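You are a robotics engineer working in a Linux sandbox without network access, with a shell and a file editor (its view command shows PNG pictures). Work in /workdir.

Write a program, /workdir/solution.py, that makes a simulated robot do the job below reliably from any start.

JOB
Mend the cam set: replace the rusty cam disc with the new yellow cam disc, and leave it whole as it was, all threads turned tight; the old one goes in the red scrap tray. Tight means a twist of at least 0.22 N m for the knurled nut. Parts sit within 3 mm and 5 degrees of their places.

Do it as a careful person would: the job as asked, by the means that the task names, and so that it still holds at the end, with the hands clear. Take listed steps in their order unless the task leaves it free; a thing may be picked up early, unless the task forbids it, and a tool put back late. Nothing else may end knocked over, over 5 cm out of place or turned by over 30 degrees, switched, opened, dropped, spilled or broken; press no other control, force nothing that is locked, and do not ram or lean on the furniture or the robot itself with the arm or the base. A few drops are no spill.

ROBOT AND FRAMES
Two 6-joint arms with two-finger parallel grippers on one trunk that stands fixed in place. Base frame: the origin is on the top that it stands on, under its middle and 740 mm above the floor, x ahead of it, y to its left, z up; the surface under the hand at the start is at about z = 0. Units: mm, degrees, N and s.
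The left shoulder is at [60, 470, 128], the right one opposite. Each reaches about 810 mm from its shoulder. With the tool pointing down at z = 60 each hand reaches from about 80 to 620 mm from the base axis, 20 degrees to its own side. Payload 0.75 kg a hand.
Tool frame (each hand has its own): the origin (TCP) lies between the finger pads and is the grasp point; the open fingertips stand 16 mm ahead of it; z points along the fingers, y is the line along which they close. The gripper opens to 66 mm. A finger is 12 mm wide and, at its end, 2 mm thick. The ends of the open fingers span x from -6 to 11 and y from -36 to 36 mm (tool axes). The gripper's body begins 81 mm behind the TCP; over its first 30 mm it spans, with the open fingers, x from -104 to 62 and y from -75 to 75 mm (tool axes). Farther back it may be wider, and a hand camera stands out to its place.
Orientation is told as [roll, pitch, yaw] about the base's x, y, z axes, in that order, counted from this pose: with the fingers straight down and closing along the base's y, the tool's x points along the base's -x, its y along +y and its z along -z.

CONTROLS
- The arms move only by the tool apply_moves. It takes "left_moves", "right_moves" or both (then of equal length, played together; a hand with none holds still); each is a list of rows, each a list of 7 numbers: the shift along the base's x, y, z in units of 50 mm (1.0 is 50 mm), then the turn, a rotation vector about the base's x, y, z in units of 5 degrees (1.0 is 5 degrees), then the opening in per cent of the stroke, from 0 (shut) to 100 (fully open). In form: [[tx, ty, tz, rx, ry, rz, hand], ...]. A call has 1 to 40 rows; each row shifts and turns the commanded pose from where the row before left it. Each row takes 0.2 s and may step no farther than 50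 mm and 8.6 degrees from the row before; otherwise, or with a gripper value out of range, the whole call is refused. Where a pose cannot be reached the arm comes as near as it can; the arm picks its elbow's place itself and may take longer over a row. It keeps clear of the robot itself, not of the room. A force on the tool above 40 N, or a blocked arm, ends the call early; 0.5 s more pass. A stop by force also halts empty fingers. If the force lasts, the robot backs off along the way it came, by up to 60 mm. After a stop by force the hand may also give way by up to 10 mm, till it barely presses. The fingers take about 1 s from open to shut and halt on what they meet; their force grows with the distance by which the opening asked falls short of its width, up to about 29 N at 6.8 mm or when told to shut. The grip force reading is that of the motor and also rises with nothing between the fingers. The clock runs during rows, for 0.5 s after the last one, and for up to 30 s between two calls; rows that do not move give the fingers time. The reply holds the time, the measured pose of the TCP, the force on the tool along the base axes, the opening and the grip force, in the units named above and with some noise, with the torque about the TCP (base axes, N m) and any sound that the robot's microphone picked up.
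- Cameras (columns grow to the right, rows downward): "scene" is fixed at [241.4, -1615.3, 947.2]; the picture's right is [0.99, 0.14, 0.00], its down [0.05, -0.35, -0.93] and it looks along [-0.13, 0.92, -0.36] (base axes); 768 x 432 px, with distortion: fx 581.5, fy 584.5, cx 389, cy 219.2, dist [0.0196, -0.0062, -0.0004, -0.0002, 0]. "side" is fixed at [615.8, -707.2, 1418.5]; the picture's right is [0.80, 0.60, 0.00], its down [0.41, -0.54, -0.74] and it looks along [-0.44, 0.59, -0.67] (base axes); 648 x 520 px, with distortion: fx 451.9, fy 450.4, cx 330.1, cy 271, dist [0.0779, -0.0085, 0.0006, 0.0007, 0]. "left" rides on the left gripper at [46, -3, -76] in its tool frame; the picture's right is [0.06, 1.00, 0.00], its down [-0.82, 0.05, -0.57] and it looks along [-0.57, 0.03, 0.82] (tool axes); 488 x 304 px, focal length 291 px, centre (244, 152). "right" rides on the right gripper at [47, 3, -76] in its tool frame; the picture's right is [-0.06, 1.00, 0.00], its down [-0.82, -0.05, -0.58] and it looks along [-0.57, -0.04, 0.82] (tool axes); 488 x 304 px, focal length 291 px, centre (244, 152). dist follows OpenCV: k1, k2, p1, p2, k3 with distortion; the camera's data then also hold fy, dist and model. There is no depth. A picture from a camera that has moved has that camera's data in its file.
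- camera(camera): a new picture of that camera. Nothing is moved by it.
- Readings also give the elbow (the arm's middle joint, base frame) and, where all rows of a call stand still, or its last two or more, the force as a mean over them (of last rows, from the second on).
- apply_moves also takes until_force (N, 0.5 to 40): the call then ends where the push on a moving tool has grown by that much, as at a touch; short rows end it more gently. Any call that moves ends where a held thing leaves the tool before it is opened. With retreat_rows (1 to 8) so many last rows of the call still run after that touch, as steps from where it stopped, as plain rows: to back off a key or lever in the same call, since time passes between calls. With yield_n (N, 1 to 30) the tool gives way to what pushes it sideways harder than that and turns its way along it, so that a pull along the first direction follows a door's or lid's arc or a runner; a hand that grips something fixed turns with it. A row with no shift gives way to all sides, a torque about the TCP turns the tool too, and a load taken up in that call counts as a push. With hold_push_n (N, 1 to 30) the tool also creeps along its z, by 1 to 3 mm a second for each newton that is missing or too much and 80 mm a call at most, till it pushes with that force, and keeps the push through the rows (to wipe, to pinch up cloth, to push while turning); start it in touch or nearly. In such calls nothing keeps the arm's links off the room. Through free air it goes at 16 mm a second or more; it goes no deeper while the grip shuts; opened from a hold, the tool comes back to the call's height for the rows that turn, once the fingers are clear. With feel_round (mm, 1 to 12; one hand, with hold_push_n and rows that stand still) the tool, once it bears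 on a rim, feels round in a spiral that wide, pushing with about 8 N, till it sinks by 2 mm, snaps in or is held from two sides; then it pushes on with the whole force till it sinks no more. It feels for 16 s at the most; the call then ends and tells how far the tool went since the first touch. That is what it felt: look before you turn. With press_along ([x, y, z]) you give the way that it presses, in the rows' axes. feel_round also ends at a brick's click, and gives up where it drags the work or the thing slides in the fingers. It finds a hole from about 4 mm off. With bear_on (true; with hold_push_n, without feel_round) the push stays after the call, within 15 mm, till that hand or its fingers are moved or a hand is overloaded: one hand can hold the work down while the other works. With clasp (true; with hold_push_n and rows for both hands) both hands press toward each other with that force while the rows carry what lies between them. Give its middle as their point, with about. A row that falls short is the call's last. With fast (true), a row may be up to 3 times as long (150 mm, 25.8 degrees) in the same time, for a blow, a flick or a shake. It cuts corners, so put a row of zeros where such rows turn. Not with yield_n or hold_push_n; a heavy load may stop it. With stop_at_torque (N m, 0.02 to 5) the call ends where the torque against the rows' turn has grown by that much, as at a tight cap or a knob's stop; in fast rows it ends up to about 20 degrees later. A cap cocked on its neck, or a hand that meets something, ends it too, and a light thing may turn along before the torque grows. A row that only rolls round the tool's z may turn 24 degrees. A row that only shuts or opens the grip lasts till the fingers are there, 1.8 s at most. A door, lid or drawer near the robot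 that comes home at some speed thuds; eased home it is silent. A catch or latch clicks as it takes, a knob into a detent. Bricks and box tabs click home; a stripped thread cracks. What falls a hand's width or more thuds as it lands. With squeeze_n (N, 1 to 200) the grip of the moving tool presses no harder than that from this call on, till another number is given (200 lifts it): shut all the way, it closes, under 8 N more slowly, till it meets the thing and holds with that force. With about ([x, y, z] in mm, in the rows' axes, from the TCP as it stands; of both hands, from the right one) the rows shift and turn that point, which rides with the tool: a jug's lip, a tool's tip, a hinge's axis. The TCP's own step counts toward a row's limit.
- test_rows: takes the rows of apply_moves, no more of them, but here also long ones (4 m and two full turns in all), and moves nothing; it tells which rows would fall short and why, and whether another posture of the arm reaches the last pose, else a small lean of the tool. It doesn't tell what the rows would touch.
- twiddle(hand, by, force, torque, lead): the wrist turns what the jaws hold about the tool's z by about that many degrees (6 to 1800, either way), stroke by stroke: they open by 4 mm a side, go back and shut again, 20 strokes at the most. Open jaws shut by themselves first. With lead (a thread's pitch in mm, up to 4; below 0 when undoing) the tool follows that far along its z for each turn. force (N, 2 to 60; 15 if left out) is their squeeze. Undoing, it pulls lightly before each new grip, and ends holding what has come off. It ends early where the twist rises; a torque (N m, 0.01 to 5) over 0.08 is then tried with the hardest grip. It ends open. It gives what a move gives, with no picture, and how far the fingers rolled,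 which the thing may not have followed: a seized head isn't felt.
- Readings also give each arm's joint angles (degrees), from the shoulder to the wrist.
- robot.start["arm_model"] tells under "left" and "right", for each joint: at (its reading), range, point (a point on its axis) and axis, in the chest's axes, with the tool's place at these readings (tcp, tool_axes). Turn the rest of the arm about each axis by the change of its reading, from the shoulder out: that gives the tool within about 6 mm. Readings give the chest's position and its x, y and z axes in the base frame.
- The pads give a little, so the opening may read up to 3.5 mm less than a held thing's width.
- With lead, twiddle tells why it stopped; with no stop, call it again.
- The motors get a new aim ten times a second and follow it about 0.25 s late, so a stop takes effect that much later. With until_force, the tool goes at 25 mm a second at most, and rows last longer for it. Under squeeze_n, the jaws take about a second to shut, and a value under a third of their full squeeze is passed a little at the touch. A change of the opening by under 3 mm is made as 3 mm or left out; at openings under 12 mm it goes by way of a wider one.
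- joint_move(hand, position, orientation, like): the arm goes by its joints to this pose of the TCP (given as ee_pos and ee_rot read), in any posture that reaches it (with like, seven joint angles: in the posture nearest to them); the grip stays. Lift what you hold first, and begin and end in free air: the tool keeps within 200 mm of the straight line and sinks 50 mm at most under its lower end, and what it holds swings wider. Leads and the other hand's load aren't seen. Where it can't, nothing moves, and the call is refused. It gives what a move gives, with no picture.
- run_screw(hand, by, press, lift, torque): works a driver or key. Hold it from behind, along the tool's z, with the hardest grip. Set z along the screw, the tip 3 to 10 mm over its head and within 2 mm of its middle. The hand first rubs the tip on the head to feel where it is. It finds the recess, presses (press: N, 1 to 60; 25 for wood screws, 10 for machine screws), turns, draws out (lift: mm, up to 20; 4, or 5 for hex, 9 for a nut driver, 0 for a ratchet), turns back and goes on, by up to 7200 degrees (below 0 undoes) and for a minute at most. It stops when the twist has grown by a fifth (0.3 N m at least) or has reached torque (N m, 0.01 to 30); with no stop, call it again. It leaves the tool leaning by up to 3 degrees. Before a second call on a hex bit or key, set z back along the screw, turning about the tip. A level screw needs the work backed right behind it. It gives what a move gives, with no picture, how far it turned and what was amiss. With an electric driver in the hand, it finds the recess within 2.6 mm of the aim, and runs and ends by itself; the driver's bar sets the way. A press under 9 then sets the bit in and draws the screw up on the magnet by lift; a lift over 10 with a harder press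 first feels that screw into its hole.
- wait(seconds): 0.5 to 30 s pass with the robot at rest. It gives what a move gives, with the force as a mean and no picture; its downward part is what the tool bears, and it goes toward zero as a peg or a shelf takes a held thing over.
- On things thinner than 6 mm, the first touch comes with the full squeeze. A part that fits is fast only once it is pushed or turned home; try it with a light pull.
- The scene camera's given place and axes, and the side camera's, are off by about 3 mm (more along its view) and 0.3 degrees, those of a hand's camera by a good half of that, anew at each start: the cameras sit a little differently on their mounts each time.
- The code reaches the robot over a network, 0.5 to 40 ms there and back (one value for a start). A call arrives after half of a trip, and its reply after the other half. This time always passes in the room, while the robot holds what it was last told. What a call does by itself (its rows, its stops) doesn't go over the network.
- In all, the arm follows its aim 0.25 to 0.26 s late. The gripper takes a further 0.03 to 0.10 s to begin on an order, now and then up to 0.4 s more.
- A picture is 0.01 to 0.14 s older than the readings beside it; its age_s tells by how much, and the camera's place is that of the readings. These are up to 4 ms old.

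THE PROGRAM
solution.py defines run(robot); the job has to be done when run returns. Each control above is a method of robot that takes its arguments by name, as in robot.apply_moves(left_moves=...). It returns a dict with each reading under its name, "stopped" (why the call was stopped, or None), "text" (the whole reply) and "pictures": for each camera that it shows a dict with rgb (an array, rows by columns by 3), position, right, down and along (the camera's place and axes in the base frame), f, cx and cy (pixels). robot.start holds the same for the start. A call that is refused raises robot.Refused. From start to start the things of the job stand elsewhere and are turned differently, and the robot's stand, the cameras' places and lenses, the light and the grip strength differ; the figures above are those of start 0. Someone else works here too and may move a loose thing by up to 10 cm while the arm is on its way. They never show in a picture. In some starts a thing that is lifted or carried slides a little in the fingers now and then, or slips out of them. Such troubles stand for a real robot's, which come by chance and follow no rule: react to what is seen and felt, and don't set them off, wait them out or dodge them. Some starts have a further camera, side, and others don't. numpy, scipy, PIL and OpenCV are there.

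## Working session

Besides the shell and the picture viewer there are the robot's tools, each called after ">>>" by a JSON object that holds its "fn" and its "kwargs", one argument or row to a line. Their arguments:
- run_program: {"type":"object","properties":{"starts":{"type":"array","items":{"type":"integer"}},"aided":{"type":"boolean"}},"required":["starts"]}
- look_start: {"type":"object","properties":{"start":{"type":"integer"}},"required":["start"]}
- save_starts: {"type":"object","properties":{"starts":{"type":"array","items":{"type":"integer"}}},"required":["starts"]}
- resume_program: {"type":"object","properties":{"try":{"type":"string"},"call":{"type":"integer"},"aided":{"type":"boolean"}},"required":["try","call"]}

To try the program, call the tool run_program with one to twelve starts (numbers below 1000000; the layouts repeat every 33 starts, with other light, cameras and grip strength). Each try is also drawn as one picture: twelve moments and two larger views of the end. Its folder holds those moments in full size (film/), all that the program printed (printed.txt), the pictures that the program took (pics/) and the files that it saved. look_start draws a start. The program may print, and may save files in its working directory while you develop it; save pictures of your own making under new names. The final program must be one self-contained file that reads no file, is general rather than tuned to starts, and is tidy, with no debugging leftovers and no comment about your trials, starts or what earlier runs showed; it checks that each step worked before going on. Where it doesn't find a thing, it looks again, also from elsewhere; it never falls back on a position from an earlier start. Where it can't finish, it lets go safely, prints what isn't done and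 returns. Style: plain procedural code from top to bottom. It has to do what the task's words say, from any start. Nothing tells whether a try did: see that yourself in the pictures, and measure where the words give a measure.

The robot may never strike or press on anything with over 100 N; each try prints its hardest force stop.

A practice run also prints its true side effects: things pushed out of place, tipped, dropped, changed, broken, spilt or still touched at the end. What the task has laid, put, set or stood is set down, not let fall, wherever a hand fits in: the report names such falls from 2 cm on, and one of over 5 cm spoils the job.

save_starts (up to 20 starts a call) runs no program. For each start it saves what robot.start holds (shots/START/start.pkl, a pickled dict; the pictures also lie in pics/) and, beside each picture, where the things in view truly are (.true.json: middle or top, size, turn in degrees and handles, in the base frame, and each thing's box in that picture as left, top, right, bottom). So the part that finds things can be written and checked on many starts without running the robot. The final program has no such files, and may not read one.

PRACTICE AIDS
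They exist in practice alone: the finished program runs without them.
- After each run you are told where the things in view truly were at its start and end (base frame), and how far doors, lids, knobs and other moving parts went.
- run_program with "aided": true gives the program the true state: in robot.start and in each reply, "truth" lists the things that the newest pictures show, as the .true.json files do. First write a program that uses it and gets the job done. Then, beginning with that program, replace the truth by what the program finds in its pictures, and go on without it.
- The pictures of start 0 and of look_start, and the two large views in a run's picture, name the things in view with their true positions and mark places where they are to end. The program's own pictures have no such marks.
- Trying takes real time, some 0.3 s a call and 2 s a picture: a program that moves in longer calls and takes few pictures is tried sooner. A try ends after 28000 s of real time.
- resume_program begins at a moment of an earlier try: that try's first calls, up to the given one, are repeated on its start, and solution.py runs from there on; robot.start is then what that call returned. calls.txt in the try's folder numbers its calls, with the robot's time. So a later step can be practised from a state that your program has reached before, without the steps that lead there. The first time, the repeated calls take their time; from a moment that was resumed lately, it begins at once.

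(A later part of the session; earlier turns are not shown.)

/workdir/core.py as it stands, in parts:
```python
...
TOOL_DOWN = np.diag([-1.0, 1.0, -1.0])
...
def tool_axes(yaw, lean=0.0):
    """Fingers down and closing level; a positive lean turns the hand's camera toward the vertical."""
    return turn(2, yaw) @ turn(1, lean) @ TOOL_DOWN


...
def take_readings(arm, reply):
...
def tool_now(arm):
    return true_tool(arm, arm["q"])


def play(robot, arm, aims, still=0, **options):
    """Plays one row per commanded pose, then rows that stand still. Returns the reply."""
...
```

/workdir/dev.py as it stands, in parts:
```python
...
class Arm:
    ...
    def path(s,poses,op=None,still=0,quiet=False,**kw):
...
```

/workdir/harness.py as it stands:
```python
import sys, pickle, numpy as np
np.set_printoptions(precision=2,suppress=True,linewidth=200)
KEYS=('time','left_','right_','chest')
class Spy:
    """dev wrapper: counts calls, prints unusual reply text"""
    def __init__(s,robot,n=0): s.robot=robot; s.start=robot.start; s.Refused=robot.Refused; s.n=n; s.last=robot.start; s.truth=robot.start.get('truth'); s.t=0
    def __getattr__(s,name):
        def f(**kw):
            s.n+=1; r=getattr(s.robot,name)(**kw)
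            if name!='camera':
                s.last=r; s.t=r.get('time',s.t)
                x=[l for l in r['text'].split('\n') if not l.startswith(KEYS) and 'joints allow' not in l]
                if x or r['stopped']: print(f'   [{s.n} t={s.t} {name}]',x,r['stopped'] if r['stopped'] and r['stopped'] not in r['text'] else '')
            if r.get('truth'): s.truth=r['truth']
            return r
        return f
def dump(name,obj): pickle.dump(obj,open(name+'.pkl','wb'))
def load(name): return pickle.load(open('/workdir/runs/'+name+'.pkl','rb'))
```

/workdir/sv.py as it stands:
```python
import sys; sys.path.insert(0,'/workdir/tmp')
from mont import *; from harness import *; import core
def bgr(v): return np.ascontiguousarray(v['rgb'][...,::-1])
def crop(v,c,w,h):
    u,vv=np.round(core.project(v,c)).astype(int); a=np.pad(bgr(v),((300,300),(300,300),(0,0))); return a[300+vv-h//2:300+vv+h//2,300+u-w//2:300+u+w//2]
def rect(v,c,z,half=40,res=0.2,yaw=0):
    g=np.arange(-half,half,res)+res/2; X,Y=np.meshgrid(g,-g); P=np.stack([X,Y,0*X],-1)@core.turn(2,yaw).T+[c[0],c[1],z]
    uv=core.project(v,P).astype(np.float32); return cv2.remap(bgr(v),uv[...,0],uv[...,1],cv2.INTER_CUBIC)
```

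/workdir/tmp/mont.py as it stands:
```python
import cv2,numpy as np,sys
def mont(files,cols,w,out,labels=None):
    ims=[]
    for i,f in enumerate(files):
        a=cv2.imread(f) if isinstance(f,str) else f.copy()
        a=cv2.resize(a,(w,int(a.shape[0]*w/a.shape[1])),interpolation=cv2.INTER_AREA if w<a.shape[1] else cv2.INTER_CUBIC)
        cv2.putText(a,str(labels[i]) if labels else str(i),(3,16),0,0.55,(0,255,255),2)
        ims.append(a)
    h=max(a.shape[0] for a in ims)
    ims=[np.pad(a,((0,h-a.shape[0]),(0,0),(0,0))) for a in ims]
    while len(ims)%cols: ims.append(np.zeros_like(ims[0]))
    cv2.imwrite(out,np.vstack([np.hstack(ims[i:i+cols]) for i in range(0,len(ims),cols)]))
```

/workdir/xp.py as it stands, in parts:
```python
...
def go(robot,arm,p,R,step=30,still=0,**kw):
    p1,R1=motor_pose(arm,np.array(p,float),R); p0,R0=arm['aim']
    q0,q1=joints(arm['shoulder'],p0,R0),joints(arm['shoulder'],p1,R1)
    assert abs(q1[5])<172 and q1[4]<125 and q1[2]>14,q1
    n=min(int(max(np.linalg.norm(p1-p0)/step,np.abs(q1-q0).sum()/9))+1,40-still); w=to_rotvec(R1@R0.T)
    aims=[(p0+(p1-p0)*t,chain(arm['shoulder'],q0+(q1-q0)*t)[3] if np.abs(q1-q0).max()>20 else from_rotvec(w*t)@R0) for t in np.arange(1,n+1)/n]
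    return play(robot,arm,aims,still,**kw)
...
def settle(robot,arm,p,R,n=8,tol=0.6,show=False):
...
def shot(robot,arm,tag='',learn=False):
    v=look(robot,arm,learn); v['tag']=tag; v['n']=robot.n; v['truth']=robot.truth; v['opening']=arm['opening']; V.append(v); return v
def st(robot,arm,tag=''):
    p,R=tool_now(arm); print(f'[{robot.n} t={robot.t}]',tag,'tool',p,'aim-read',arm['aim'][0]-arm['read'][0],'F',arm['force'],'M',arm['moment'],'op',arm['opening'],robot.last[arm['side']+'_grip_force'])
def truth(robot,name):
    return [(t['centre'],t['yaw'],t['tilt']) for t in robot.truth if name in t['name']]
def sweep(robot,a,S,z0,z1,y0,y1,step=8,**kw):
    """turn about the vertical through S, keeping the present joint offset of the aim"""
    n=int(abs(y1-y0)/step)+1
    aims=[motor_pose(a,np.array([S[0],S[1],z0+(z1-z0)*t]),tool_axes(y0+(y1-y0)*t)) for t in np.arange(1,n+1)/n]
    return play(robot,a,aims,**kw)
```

>>> {"fn": "resume_program", "kwargs": {
  "try": "006_start0",
  "call": 37,
  "aided": true
}}

```text
start 0: the program ran to its end; ended at 255 s after 153 calls; force stops 0; side effects: none; picture: runs/008_start0/film.png
truly, at the start (base frame, mm): blue cam disc middle [89.0, -119.0, 34.0], turned 85.0 degrees; yellow cam disc middle [171.0, -232.0, 4.0], turned -44.0 degrees; green cam disc middle [95.0, -114.0, 70.0], turned 85.0 degrees; red cam disc middle [99.0, -112.0, 88.0], turned 85.0 degrees; thrust collar middle [95.0, -114.0, 96.0], turned 85.0 degrees; knurled nut middle [95.0, -114.0, 107.0], turned 85.0 degrees; rusty cam disc middle [95.0, -108.0, 52.0], turned 85.0 degrees; scrap top [110.0, 155.0, 4.0], turned 85.0 degrees
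truly, at the end (base frame, mm): blue cam disc middle [89.0, -119.0, 34.0], turned 85.0 degrees; yellow cam disc middle [171.0, -232.0, 4.0], turned -44.0 degrees; green cam disc middle [95.0, -114.0, 70.0], turned 85.0 degrees; red cam disc middle [99.0, -112.0, 88.0], turned 85.0 degrees; thrust collar middle [95.0, -114.0, 96.0], turned 85.0 degrees; knurled nut middle [95.0, -114.0, 113.0], turned 84.0 degrees; rusty cam disc middle [95.0, -108.0, 52.0], turned 85.0 degrees; scrap top [110.0, 155.0, 4.0], turned 85.0 degrees; red scrap tray middle [110.0, 155.0, 15.0], turned 85.0 degrees; leaflet middle [-234.0, -114.0, 133.0], turned 93.0 degrees
] aim-read [-4.93 -1.68 -0.51] F [ 1.2  5.4 -0.1] M [-0.11  0.07 -0.07] op 32.8 29.1
[140 t=186.6] turned [ 0.11 -0.1   0.78 -1.07 -0.09 -0.07] tool [ 102.51 -115.7   123.28] aim-read [-0.1   0.1   0.12] F [-0.3  0.6  0.2] M [ 0.   -0.2  -0.09] op 32.6 28.8
[141 t=188.1] pull tool [ 102.33 -116.1   124.72] aim-read [0.1  0.4  9.64] F [ -2.3   3.1 -18.9] M [ 0.21 -0.05 -0.12] op 32.6 29.1
8 [-0.29 -1.13 -1.14 -0.08  0.16 -0.24] [([95.0, -114.0, 111.0], -34.0, 0)]
[151 t=198.6] shut tool [ 103.61 -117.12  122.17] aim-read [-4.62  0.61  0.94] F [-0.4  0.8 -0.2] M [ 0.07 -0.1  -0.07] op 32.6 29.2
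[152 t=202.3] turned [ 0.71  1.71  0.19 -1.   -0.21 -0.46] tool [ 103.11 -113.89  123.19] aim-read [-0.7  -1.71  0.72] F [-1.   3.8 -0.2] M [-0.1  -0.25 -0.07] op 32.8 28.6
[153 t=203.8] pull tool [ 102.92 -114.69  124.94] aim-read [-0.51 -1.01  9.94] F [ -1.7   4.7 -20. ] M [ 0.26  0.   -0.02] op 32.6 28.6
9 [ 0.19  0.3  -0.6   0.1  -0.08 -0.14] [([95.0, -114.0, 111.0], 84.0, 0)]
[162 t=213.6] shut tool [ 102.71 -115.61  123.29] aim-read [-1.93 -2.16 -0.79] F [-0.4  4.8  0.5] M [-0.04  0.02  0.03] op 33.2 29.3
[163 t=217.3] turned [ 0.22  0.12  0.84 -1.52 -0.13 -0.08] tool [ 102.62 -115.48  124.34] aim-read [-0.2  -0.11  0.02] F [-1.5  2.6 -2. ] M [-0.14 -0.2  -0.11] op 33.2 28.4
[164 t=218.8] pull tool [ 102.52 -115.78  125.02] aim-read [-0.11  0.09 10.34] F [ -0.3   6.4 -18.6] M [ 0.2  -0.01 -0.07] op 33.2 29.0
10 [ 0.1  -0.4   0.08  0.12  0.06 -0.14] [([95.0, -114.0, 112.0], -157.0, 0)]
[173 t=228.6] shut tool [ 102.31 -115.71  123.59] aim-read [-3.57 -1.95 -2.69] F [ 1.4  6.8 -0.4] M [-0.06  0.05  0.08] op 32.8 29.1
[174 t=232.4] turned [ 0.21  0.02  0.83 -1.64 -0.17 -0.28] tool [ 102.61 -115.58  124.83] aim-read [-0.2  -0.02  0.03] F [-2.2  4.8 -2.5] M [-0.08 -0.1  -0.06] op 32.8 28.9
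[175 t=233.9] pull tool [ 102.43 -116.27  126.89] aim-read [-0.01  0.58  8.94] F [ -1.3   3.3 -19.6] M [ 0.23 -0.01 -0.07] op 32.6 29.4
11 [-0.39 -0.5  -0.76 -0.3   0.11 -0.15] [([95.0, -114.0, 112.0], -34.0, 0)]
[184 t=243.9] shut tool [ 102.81 -116.1   124.15] aim-read [-2.66 -1.93 -2.27] F [ 0.3  3.2 -0.3] M [-0.03  0.08 -0.09] op 32.8 29.7
[185 t=247.6] turned [ 0.41  0.73  0.75 -1.46 -0.25 -0.17] tool [ 102.81 -114.87  125.25] aim-read [-0.4  -0.72  0.13] F [-0.5  7.5 -1.4] M [-0.17 -0.16 -0.08] op 32.6 29.1
[186 t=249.1] pull tool [ 102.52 -115.46  126.81] aim-read [-0.11 -0.22  9.54] F [ -0.2   5.9 -20. ] M [ 0.22 -0.01 -0.06] op 32.6 29.2
[([95.0, -114.0, 113.0], 84.0, 0)]
```

```bash
cd /workdir; head -40 runs/008_start0/printed.txt | cut -c1-230
```

```text
[-0.51 -0.98 -0.13 -0.04 -0.08  0.11]
0 [-0.1  -0.15  0.18  0.14  0.2  -0.22] [([95.0, -114.0, 107.0], 85.0, 0)]
[53 t=71.1] shut tool [ 102.41 -115.86  119.18] aim-read [-1.63 -0.77  3.88] F [0.6 4.1 0.5] M [ 0.02  0.03 -0.06] op 33.2 29.2
[54 t=72.2] turn -30 [ 0.01 -0.03  0.47 -1.22 -0.06 -0.64] tool [ 102.41 -115.63  119.47] aim-read [ 0.01  0.04 -0.58] F [-3.  -4.2  1.8] M [ 0.25 -0.13 -0.2 ] op 33.2 28.9
[55 t=73.3] turn -10 [-0.01 -0.11  0.5  -1.16 -0.34 -0.61] tool [ 102.39 -115.71  119.5 ] aim-read [ 0.01  0.14 -0.58] F [-2.1 -2.1  5.6] M [ 0.11 -0.02 -0.11] op 33.2 29.1
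[56 t=74.4] turn 10 [-0.01 -0.11  0.49 -1.2  -0.36 -0.4 ] tool [ 102.39 -115.71  119.49] aim-read [ 0.01  0.14 -0.58] F [-1.1  1.6  6.3] M [-0.13 -0.03 -0.14] op 33.2 28.7
[57 t=75.6] turn 30 [-0.03 -0.1   0.54 -0.86 -0.43 -0.2 ] tool [ 102.37 -115.7   119.54] aim-read [ 0.01  0.14 -0.58] F [-2.9 -2.6  6. ] M [-0.13 -0.06 -0.11] op 33.2 28.9
[58 t=76.7] turn 50 [-0.02 -0.11  0.54 -0.66 -0.28 -0.02] tool [ 102.38 -115.71  119.54] aim-read [ 0.01  0.14 -0.58] F [-3.1 -1.3  5.5] M [-0.13 -0.12 -0.09] op 33.2 29.4
[59 t=77.8] turn 70 [-0.01 -0.12  0.53 -0.7  -0.23 -0.04] tool [ 102.39 -115.72  119.53] aim-read [ 0.01  0.14 -0.58] F [-0.9  1.8  3. ] M [-0.11 -0.21 -0.09] op 33.2 29.7
[60 t=79.5] pull tool [ 102.51 -115.72  120.28] aim-read [-0.1   0.03 10.63] F [ -1.1   1.  -18.2] M [ 0.2  -0.03 -0.06] op 33.2 29.1
1 [-1.4  -0.84 -0.15 -0.06  0.3  -0.23] [([95.0, -114.0, 107.0], -156.0, 0)]
[70 t=90.0] shut tool [ 102.3  -115.55  119.39] aim-read [-1.26 -1.5   2.84] F [ 0.2  4.6 -0.7] M [ 0.26 -0.12 -0.02] op 32.8 28.4
[71 t=93.8] turned [ 0.11 -0.44  0.2  -0.81  0.02  0.04] tool [ 102.51 -116.04  119.7 ] aim-read [-0.09  0.43  0.72] F [-0.8  3.4  3.5] M [-0.2  -0.16 -0.08] op 32.6 29.0
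[72 t=95.3] pull tool [ 102.53 -116.44  120.65] aim-read [-0.1   0.72 10.73] F [ -1.3  -0.6 -17.9] M [ 0.18 -0.04 -0.04] op 32.6 29.1
2 [-0.5  -0.64  0.04 -0.22  0.18 -0.24] [([95.0, -114.0, 108.0], -34.0, 0)]
[82 t=105.8] shut tool [ 102.91 -115.94  120.48] aim-read [-3.03 -1.49  2.25] F [-0.7  5.3 -0.1] M [ 0.05 -0.13 -0.06] op 32.8 29.0
[83 t=109.5] turned [ 0.29  0.19  0.85 -0.47 -0.22 -0.15] tool [ 102.69 -115.41  120.85] aim-read [-0.29 -0.18  0.12] F [-0.8  0.1  3.5] M [ 0.02 -0.22 -0.07] op 32.6 29.3
[84 t=111.0] pull tool [ 102.4  -115.7   121.79] aim-read [-0.    0.02 10.13] F [ -0.8   3.7 -17.9] M [ 0.27 -0.04  0.  ] op 32.6 28.6
3 [-0.09  0.05 -0.52  0.14  0.2  -0.23] [([95.0, -114.0, 108.0], 84.0, 0)]
[94 t=121.6] shut tool [ 102.79 -116.13  120.72] aim-read [-4.8  -1.17  1.64] F [1.  7.9 0.6] M [-0.18  0.15  0.  ] op 33.2 29.2
[95 t=125.3] turned [ 0.39  0.3   0.62 -0.83 -0.29  0.05] tool [ 102.79 -115.3   121.12] aim-read [-0.39 -0.28  0.32] F [-0.1  3.9  1.5] M [-0.21 -0.24 -0.11] op 33.2 28.4
[96 t=126.8] pull tool [ 102.6  -115.61  121.69] aim-read [-0.2  -0.08 10.73] F [ -0.7   2.4 -18.7] M [ 0.22 -0.04 -0.04] op 33.2 28.3
4 [ 0.08  0.19 -0.2   0.02 -0.14  0.07] [([95.0, -114.0, 109.0], -156.0, 0)]
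[104 t=135.9] shut tool [ 102.1  -115.63  120.79] aim-read [-1.86 -0.88  1.16] F [ 0.   6.4 -0.2] M [-0.08  0.06  0.1 ] op 32.8 29.2
[105 t=139.6] turned [-0.1  -0.61  0.31 -0.88 -0.16 -0.05] tool [ 102.3  -116.21  121.31] aim-read [0.1  0.61 0.62] F [-1.1  1.7  0.5] M [-0.07 -0.28 -0.09] op 32.8 29.1
[106 t=141.2] pull tool [ 102.12 -116.61  122.94] aim-read [0.3  0.91 9.94] F [ -1.4   1.3 -17.4] M [ 0.15 -0.01 -0.08] op 32.6 29.3
5 [ 0.7  -2.03  0.39  0.04 -0.   -0.13] [([95.0, -114.0, 109.0], -34.0, 0)]
[116 t=151.8] shut tool [ 104.41 -118.03  121.91] aim-read [-4.08  1.71  0.32] F [-0.3 -0.5 -0.5] M [ 0.08 -0.06  0.07] op 32.8 29.0
[117 t=155.5] turned [ 1.11  2.7   1.16 -0.21 -0.11 -0.36] tool [ 103.51 -112.9   122.66] aim-read [-1.1  -2.69 -0.18] F [-1.2  4.6 -4.2] M [-0.02 -0.28 -0.1 ] op 32.8 29.1
[118 t=157.0] pull tool [ 103.33 -114.3   124.98] aim-read [-0.9  -1.39  8.44] F [ -0.2   8.8 -16.5] M [ 0.22 -0.05 -0.01] op 32.8 28.7
6 [-0.8   0.57 -0.03  0.3   0.32 -0.43] [([95.0, -114.0, 110.0], 84.0, 0)]
[128 t=167.6] shut tool [ 102.6  -116.02  121.79] aim-read [-4.14 -2.34 -0.09] F [ 1.2  3.5 -0.2] M [ 0.01 -0.02 -0.06] op 33.0 28.8
[129 t=171.3] turned [ 0.1   0.21  0.69 -1.14 -0.27 -0.06] tool [ 102.5  -115.39  122.69] aim-read [-0.1  -0.2   0.22] F [-0.3  1.4 -1.1] M [-0.13 -0.28 -0.09] op 33.0 29.3
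[130 t=172.9] pull tool [ 102.42 -116.29  124.43] aim-read [-0.    0.6   9.44] F [ -0.6   4.4 -18.5] M [ 0.25 -0.04 -0.04] op 33.0 29.4
7 [ 0.08 -0.7  -0.19  0.25 -0.09 -0.23] [([95.0, -114.0, 110.0], -157.0, 0)]
[139 t=182.8] shut tool [ 102.49 -115.91  122.32] aim-read [-4.93 -1.68 -0.51] F [ 1.2  5.4 -0.1] M [-0.11  0.07 -0.07] op 32.8 29.1
[140 t=186.6] turned [ 0.11 -0.1   0.78 -1.07 -0.09 -0.07] tool [ 102.51 -115.7   123.28] aim-read [-0.1   0.1   0.12] F [-0.3  0.6  0.2] M [ 0.   -0.2  -0.09] op 32.6 28.8
[141 t=188.1] pull tool [ 102.33 -116.1   124.72] aim-read [0.1  0.4  9.64] F [ -2.3   3.1 -18.9] M [ 0.21 -0.05 -0.12] op 32.6 29.1
8 [-0.29 -1.13 -1.14 -0.08  0.16 -0.24] [([95.0, -114.0, 111.0], -34.0, 0)]
[151 t=198.6] shut tool [ 103.61 -117.12  122.17] aim-read [-4.62  0.61  0.94] F [-0.4  0.8 -0.2] M [ 0.07 -0.1  -0.07] op 32.6 29.2
```

```bash
cd /workdir
cat > solution.py <<'E'
import sys,time; sys.path.insert(0,'/workdir')
from xp import *
def top(robot,a,c,z,tag,yaw=70):
    R=tool_axes(yaw,30); p=np.array([c[0],c[1],0.])-R@a['mount'][0]*[1,1,0]; p[2]=z
    go(robot,a,p,R,still=2); shot(robot,a,tag)
def run(robot):
    a,n=load('008_start0/state'); robot=Spy(robot,n)
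    S=np.array([102.4,-115.6,0]); R=tool_axes(-50); z=125
    for i in range(12,24):
        p=S+[0,0,z]; a['grip']=75; go(robot,a,p,R,step=8); e=settle(robot,a,p,R,n=4,tol=1); v=shot(robot,a,'nut%d'%i); print(i,truth(robot,'nut'))
        a['grip']=0; play(robot,a,[],still=1)
        sweep(robot,a,S,z,z+1,-50,70)
        z0=tool_now(a)[0][2]
        go(robot,a,S+[0,0,z+9],tool_axes(70),step=4,still=2); st(robot,a,'pull')
        if tool_now(a)[0][2]>z0+4: break
        go(robot,a,S+[0,0,z],tool_axes(70),step=6)
        a['grip']=75; play(robot,a,[],still=1); sweep(robot,a,S,z,z,70,-50); z+=0.5
    R=tool_axes(70)
    go(robot,a,S+[0,0,150],R,still=1); shot(robot,a,'nut held'); print(truth(robot,'nut'))
    P=np.array([230,-120,0.])
    go(robot,a,P+[0,0,150],R); go(robot,a,P+[0,0,30],R); settle(robot,a,P+[0,0,26],R,n=3,tol=1); shot(robot,a,'low')
    for z in (22,20,18,16,14): go(robot,a,P+[0,0,z],R); st(robot,a,f'down {z}')
    a['grip']=75; play(robot,a,[],still=1); shot(robot,a,'released'); a['grip']=100; go(robot,a,P+[0,0,60],R,still=1); shot(robot,a,'nut above'); print(truth(robot,'nut'))
    top(robot,a,P,60,'nut top'); go(robot,a,P+[0,0,160],R)
    top(robot,a,S,160,'collar top'); go(robot,a,S+[0,0,140],R,still=1); shot(robot,a,'collar above')
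    dump('state',(a,robot.n)); dump('views',V)
E
```

```text
(no output)
```

>>> {"fn": "resume_program", "kwargs": {
  "try": "008_start0",
  "call": 190,
  "aided": true
}}

```text
start 0: the program ran to its end; ended at 331 s after 65 calls; force stops 0; side effects: none; picture: runs/009_start0/film.png
truly, at the start (base frame, mm): blue cam disc middle [89.0, -119.0, 34.0], turned 85.0 degrees; yellow cam disc middle [171.0, -232.0, 4.0], turned -44.0 degrees; green cam disc middle [95.0, -114.0, 70.0], turned 85.0 degrees; red cam disc middle [99.0, -112.0, 88.0], turned 85.0 degrees; thrust collar middle [95.0, -114.0, 96.0], turned 85.0 degrees; knurled nut middle [95.0, -114.0, 107.0], turned 85.0 degrees; rusty cam disc middle [95.0, -108.0, 52.0], turned 85.0 degrees; scrap top [110.0, 155.0, 4.0], turned 85.0 degrees
truly, at the end (base frame, mm): blue cam disc middle [89.0, -119.0, 34.0], turned 85.0 degrees; yellow cam disc middle [171.0, -232.0, 4.0], turned -44.0 degrees; green cam disc middle [95.0, -114.0, 70.0], turned 85.0 degrees; red cam disc middle [99.0, -112.0, 88.0], turned 85.0 degrees; thrust collar middle [95.0, -114.0, 96.0], turned 85.0 degrees; knurled nut middle [224.0, -118.0, 7.0], turned -159.0 degrees; rusty cam disc middle [95.0, -108.0, 52.0], turned 85.0 degrees; scrap top [110.0, 155.0, 4.0], turned 85.0 degrees; red scrap tray middle [110.0, 155.0, 15.0], turned 85.0 degrees; leaflet middle [-234.0, -114.0, 133.0], turned 93.0 degrees
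12 [([95.0, -114.0, 113.0], 84.0, 0)]
[197 t=263.5] pull tool [ 102.51 -115.76  126.13] aim-read [-0.1   0.1   7.74] F [ -0.5   3.4 -19.1] M [ 0.2   0.02 -0.02] op 33.2 28.9
13 [([95.0, -114.0, 113.0], -157.0, 0)]
[208 t=278.1] pull tool [ 102.41 -116.25  127.03] aim-read [-0.    0.6   7.34] F [  0.3   2.4 -18.1] M [ 0.19 -0.03 -0.05] op 32.8 29.0
14 [([95.0, -114.0, 114.0], -35.0, 0)]
[219 t=292.8] pull tool [ 102.22 -116.25  128.69] aim-read [0.19 0.59 6.14] F [ -1.4   4.  -19.6] M [ 0.2   0.   -0.06] op 32.6 29.0
15 [([95.0, -114.0, 114.0], 83.0, 0)]
[231 t=308.3] pull tool [ 103.63 -116.28  137.23] aim-read [-1.21  0.69 -1.86] F [-1.   0.9 -3.9] M [ 0.05  0.01 -0.06] op 33.2 29.4
[([96.0, -116.0, 139.0], -158.0, 2)]
[240 t=315.3] down 22 tool [ 228.93 -123.55   25.55] aim-read [ 1.12  3.55 -3.67] F [ 0.2 -2.  -2.4] M [0.09 0.03 0.05] op 33.2 29.2
[241 t=316.0] down 20 tool [ 229.24 -123.15   25.96] aim-read [ 0.83  3.16 -6.08] F [-1.5 -2.8 -2.2] M [0.01 0.06 0.02] op 33.2 28.9
[242 t=316.7] down 18 tool [ 229.82 -121.64   25.9 ] aim-read [ 0.24  1.67 -7.98] F [-0.4 -2.5 -0.7] M [-0.07  0.02 -0.02] op 33.2 28.7
[243 t=317.5] down 16 tool [ 230.51 -120.43   25.84] aim-read [-0.45  0.48 -9.89] F [-1.3 -1.5  0.5] M [-0.08  0.06 -0.03] op 33.2 29.1
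[244 t=318.2] down 14 tool [ 230.79 -119.31   25.48] aim-read [ -0.74  -0.61 -11.49] F [ 0.1 -1.4  1.4] M [-0.08  0.05 -0.06] op 33.2 28.6
[([224.0, -118.0, 7.0], -159.0, 0)]
```

```bash
cd /workdir; python3 -c "
from sv import *
V=load('009_start0/views')
V=[V[3]]+V[4:]
mont([bgr(v)[0:230,94:394] for v in V],4,480,'tmp/a.png',[v['tag'] for v in V])
"
```

```text
(no output)
```

View /workdir/tmp/a.png

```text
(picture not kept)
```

```bash
cd /workdir
cat > solution.py <<'E'
import sys,time; sys.path.insert(0,'/workdir')
from xp import *
def run(robot):
    a,n=load('009_start0/state'); robot=Spy(robot,n)
    R=tool_axes(70); P=np.array([200,-40,0.])
    go(robot,a,P+[0,0,150],R); st(robot,a)
    r=robot.test_rows(right_moves=[[0,0,0,0,0,0,100]]); print(r)
    r=robot.test_rows(right_moves=[[0,20,0,0,0,0,100]]); print(r['text'])
    for i in range(3):
        r=robot.wait(seconds=2); take_readings(a,r); st(robot,a,'wait')
    p,Rm=a['aim']; rpy=Rotation.from_matrix(Rm@TOOL_DOWN).as_euler('xyz',degrees=True)
    r=robot.joint_move(hand='right',position=[float(x) for x in p],orientation=[float(x) for x in rpy]); take_readings(a,r); st(robot,a,'joint_move')
    for k in range(2):
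      for d in [2]*6+[-2]*12+[2]*6:
        play(robot,a,[(a['aim'][0]+[0,0,d],a['aim'][1])]); 
        if k==0: st(robot,a,f'z{d}')
    st(robot,a,'after small')
    for k in range(4):
        for y in (-30,70): go(robot,a,P+[0,0,150],tool_axes(y))
        st(robot,a,'after turns')
    r=robot.joint_move(hand='right',position=[float(x) for x in p],orientation=[float(x) for x in rpy]); take_readings(a,r); st(robot,a,'joint_move')
    go(robot,a,P+[0,0,30],R); st(robot,a)
    for z in range(26,-4,-3): go(robot,a,P+[0,0,z],R); st(robot,a,f'down {z}')
    for i in range(2):
        r=robot.wait(seconds=2); take_readings(a,r); st(robot,a,'wait')
    go(robot,a,P+[0,0,40],R); st(robot,a)
    go(robot,a,P+[0,0,0],R,step=5,until_force=5); st(robot,a,'until5')
    go(robot,a,P+[0,0,40],R); st(robot,a)
    play(robot,a,[],still=10,hold_push_n=4); st(robot,a,'push4')
    play(robot,a,[],still=2); st(robot,a,'after')
E
```

```text
(no output)
```

>>> {"fn": "resume_program", "kwargs": {
  "try": "009_start0",
  "call": 255,
  "aided": true
}}

```text
start 0: the program ran to its end; ended at 422 s after 82 calls; force stops 0; side effects: none; picture: runs/010_start0/film.png
truly, at the start (base frame, mm): blue cam disc middle [89.0, -119.0, 34.0], turned 85.0 degrees; yellow cam disc middle [171.0, -232.0, 4.0], turned -44.0 degrees; green cam disc middle [95.0, -114.0, 70.0], turned 85.0 degrees; red cam disc middle [99.0, -112.0, 88.0], turned 85.0 degrees; thrust collar middle [95.0, -114.0, 96.0], turned 85.0 degrees; knurled nut middle [95.0, -114.0, 107.0], turned 85.0 degrees; rusty cam disc middle [95.0, -108.0, 52.0], turned 85.0 degrees; scrap top [110.0, 155.0, 4.0], turned 85.0 degrees
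truly, at the end (base frame, mm): blue cam disc middle [89.0, -119.0, 34.0], turned 85.0 degrees; yellow cam disc middle [171.0, -232.0, 4.0], turned -44.0 degrees; green cam disc middle [95.0, -114.0, 70.0], turned 85.0 degrees; red cam disc middle [99.0, -112.0, 88.0], turned 85.0 degrees; thrust collar middle [95.0, -114.0, 96.0], turned 85.0 degrees; knurled nut middle [224.0, -118.0, 7.0], turned -159.0 degrees; rusty cam disc middle [95.0, -108.0, 52.0], turned 85.0 degrees; scrap top [110.0, 155.0, 4.0], turned 85.0 degrees; red scrap tray middle [110.0, 155.0, 15.0], turned 85.0 degrees; leaflet middle [-234.0, -114.0, 133.0], turned 93.0 degrees
320 t=402.2]  tool [199.22 -41.02  27.74] aim-read [0.78 1.01 2.2 ] F [-0.3  0.9  1.9] M [-0.05 -0.02 -0.1 ] op 66.0 0.1
[321 t=402.9] down 26 tool [199.21 -41.26  22.45] aim-read [0.79 1.24 3.5 ] F [0.1 0.3 1.8] M [-0.1  -0.02 -0.05] op 66.0 0.2
[322 t=403.6] down 23 tool [199.19 -41.88  19.56] aim-read [0.8  1.86 3.39] F [1.2 1.  2.5] M [-0.08  0.03 -0.07] op 66.0 0.0
[323 t=404.3] down 20 tool [199.39 -41.4   16.46] aim-read [0.61 1.38 3.49] F [-1.3 -0.2  2.6] M [-0.07  0.   -0.08] op 66.0 0.1
[324 t=405.0] down 17 tool [199.59 -40.81  14.77] aim-read [0.42 0.8  2.18] F [-1.4 -0.1  3.9] M [-0.02  0.09  0.03] op 66.0 0.0
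[325 t=405.9] down 14 tool [199.49 -40.71  14.77] aim-read [ 0.53  0.72 -0.82] F [-0.6 -3.   7.4] M [0.   0.2  0.16] op 65.8 0.1
[326 t=406.6] down 11 tool [199.49 -40.82  14.67] aim-read [ 0.54  0.84 -3.73] F [-0.2 -2.1 14.6] M [-0.03  0.35  0.27] op 65.8 0.0
[327 t=407.3] down 8 tool [199.48 -40.81  14.7 ] aim-read [ 0.55  0.86 -6.74] F [-0.3 -4.4 18.1] M [-0.05  0.41  0.27] op 65.8 0.1
[328 t=408.0] down 5 tool [199.37 -40.81  14.71] aim-read [ 0.66  0.88 -9.74] F [ 0.2 -6.8 21.2] M [-0.11  0.39  0.21] op 65.8 0.1
[329 t=408.7] down 2 tool [199.45 -40.8   14.74] aim-read [  0.57   0.89 -12.75] F [-2.6 -5.7 26.1] M [-0.71 -0.49 -0.12] op 65.8 0.1
[330 t=409.4] down -1 tool [199.35 -40.8   14.76] aim-read [  0.68   0.91 -15.75] F [-3.7 -8.4 31.8] M [-0.82 -0.43 -0.13] op 65.8 0.0
[331 t=412.0] wait tool [199.35 -40.8   14.76] aim-read [  0.68   0.91 -15.75] F [-3.8 -7.7 32. ] M [-0.85 -0.42 -0.17] op 65.8 0.1
[332 t=414.5] wait tool [199.35 -40.8   14.76] aim-read [  0.68   0.91 -15.75] F [-4.1 -8.7 31.2] M [-0.8  -0.41 -0.2 ] op 65.8 0.1
[333 t=415.4]  tool [196.85 -48.63  20.67] aim-read [ 3.16  8.45 19.12] F [-0.6  0.7 -2.8] M [ 0.06  0.   -0.03] op 66.0 0.2
   [334 t=417.4 apply_moves] ["stopped in row 7 (right hand): the force on the tool changed by as much as was asked; the commanded pose now lies on the row's line, as far along as the tool got"] 
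[334 t=417.4] until5 tool [199.08 -41.51  14.87] aim-read [0. 0. 0.] F [1.1 3.2 2.9] M [0.02 0.16 0.04] op 66.0 0.1
[335 t=418.1]  tool [198.07 -45.56  29.5 ] aim-read [ 1.96  5.45 10.32] F [ 0.4  0.6 -3.6] M [0.05 0.02 0.  ] op 66.0 0.0
[336 t=420.6] push4 tool [199.37 -40.69  17.81] aim-read [ 0.56  0.55 22.22] F [0.7 0.1 1.8] M [-0.06  0.04  0.03] op 66.0 0.0
[337 t=421.6] after tool [199.37 -40.59  17.71] aim-read [ 0.56  0.45 22.32] F [0.4 0.  2.1] M [-0.08  0.06  0.  ] op 66.0 0.1
```

```bash
cd /workdir; head -38 runs/010_start0/printed.txt | cut -c1-400 | sed 's/ M \[.*//'
```

```text
[256 t=333.7]  tool [200.95 -39.91 158.89] aim-read [-0.96  0.01 -8.87] F [-2.2 -6.1 -1.4]
   [257 t=333.7 test_rows] ['every row is in reach'] 
{'stopped': None, 'text': 'every row is in reach', 'every row is in reach': '', 'truth': [{'name': 'blue cam disc', 'centre': [89.0, -119.0, 34.0], 'size': [55.0, 55.0, 8.0], 'yaw': 85.0, 'tilt': 0, 'foot_top_z': [30.0, 38.0]}, {'name': 'yellow cam disc', 'centre': [171.0, -232.0, 4.0], 'size': [59.0, 51.0, 8.0], 'yaw': -44.0, 'tilt': 0, 'foot_top_z': [0.0, 8.0]}, {'name': 'green cam disc', 'centr
   [258 t=333.7 test_rows] ['right hand would fall short: row 1 (row 1: the arm is stretched; short by 892.0 mm and 0.0 degrees; no clear posture reaches the last pose from here)'] 
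right hand would fall short: row 1 (row 1: the arm is stretched; short by 892.0 mm and 0.0 degrees; no clear posture reaches the last pose from here)
[259 t=336.2] wait tool [200.85 -39.1  158.99] aim-read [-0.86 -0.79 -8.97] F [-2.8 -6.8 -0.8]
[260 t=338.7] wait tool [200.85 -39.1  158.99] aim-read [-0.86 -0.79 -8.97] F [-1.7 -6.1 -1.8]
[261 t=341.2] wait tool [200.85 -39.1  158.99] aim-read [-0.86 -0.79 -8.97] F [-2.7 -6.4 -1. ]
[262 t=342.0] joint_move tool [199.96 -41.13 146.25] aim-read [0.04 1.11 3.73] F [0.8 0.6 2. ]
[263 t=342.7] z2 tool [199.67 -41.34 145.72] aim-read [0.34 1.31 6.23] F [-0.1  1.   1.8]
[264 t=343.4] z2 tool [199.37 -42.44 145.68] aim-read [0.64 2.41 8.23] F [-1.4 -3.3 -0.4]
[265 t=344.1] z2 tool [199.07 -43.04 146.66] aim-read [0.94 3.01 9.23] F [-1.9 -4.9 -1.9]
[266 t=344.9] z2 tool [198.86 -43.12 148.55] aim-read [1.14 3.11 9.33] F [-2.4 -5.  -1.2]
[267 t=345.6] z2 tool [199.06 -43.11 149.95] aim-read [0.94 3.11 9.93] F [-1.3 -6.  -1.3]
[268 t=346.3] z2 tool [199.06 -43.1  151.53] aim-read [ 0.94  3.11 10.33] F [-2.9 -4.7 -0.2]
[269 t=347.0] z-2 tool [199.16 -42.19 151.45] aim-read [0.84 2.21 8.43] F [-1.6 -1.9  1. ]
[270 t=347.8] z-2 tool [199.56 -41.29 151.4 ] aim-read [0.44 1.31 6.53] F [0.9 1.6 1.3]
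[271 t=348.5] z-2 tool [199.66 -40.89 151.2 ] aim-read [0.34 0.91 4.73] F [0.2 1.8 1.8]
[272 t=349.2] z-2 tool [199.46 -41.41 148.5 ] aim-read [0.54 1.41 5.43] F [1.  2.1 1.7]
[273 t=349.9] z-2 tool [199.36 -41.52 146.9 ] aim-read [0.64 1.51 5.03] F [0.3 1.9 1.6]
[274 t=350.6] z-2 tool [199.77 -41.04 146.02] aim-read [0.24 1.01 3.93] F [-0.3  0.4  2.4]
[275 t=351.3] z-2 tool [199.57 -41.25 144.42] aim-read [0.44 1.21 3.53] F [0.4 1.4 2.8]
[276 t=352.1] z-2 tool [199.67 -41.47 142.33] aim-read [0.34 1.41 3.63] F [0.5 0.4 2.1]
[277 t=352.8] z-2 tool [199.67 -41.18 140.23] aim-read [0.34 1.11 3.73] F [-0.2  0.2  2.1]
[278 t=353.5] z-2 tool [199.67 -40.6  137.43] aim-read [0.34 0.51 4.53] F [0.  1.1 1.8]
[279 t=354.2] z-2 tool [199.37 -41.73 134.32] aim-read [0.64 1.61 5.63] F [0.  0.7 1.8]
[280 t=354.9] z-2 tool [199.37 -41.84 133.43] aim-read [0.64 1.71 4.53] F [0.4 0.4 2. ]
[281 t=355.6] z2 tool [199.07 -43.05 133.2 ] aim-read [0.94 2.91 6.73] F [-2.1 -4.4 -0.1]
[282 t=356.4] z2 tool [198.97 -43.45 133.18] aim-read [1.04 3.31 8.73] F [-1.3 -4.5 -2.5]
[283 t=357.1] z2 tool [198.77 -43.75 133.65] aim-read [ 1.24  3.61 10.23] F [-1.8 -5.4 -1.2]
[284 t=357.8] z2 tool [198.77 -43.53 135.55] aim-read [ 1.24  3.41 10.33] F [-0.8 -4.9 -1.2]
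[285 t=358.5] z2 tool [198.57 -43.72 136.73] aim-read [ 1.44  3.61 11.13] F [-1.1 -3.7 -1.5]
[286 t=359.2] z2 tool [198.68 -44.12 137.62] aim-read [ 1.34  4.01 12.23] F [-1.8 -4.5 -2.1]
[310 t=376.4] after small tool [199.17 -42.58 141.15] aim-read [0.84 2.51 8.73] F [-2.3 -4.7 -2.3]
[312 t=382.4] after turns tool [198.87 -42.78 140.93] aim-read [1.14 2.71 8.93] F [-1.2 -3.1 -1.2]
[314 t=388.2] after turns tool [199.08 -42.28 141.34] aim-read [0.94 2.21 8.53] F [0.1 0.8 0.1]
[316 t=394.1] after turns tool [198.87 -41.88 141.45] aim-read [1.14 1.81 8.43] F [0.3 0.5 0.9]
[318 t=399.9] after turns tool [199.27 -41.57 141.47] aim-read [0.74 1.51 8.43] F [-1.5 -0.9  0.3]
```

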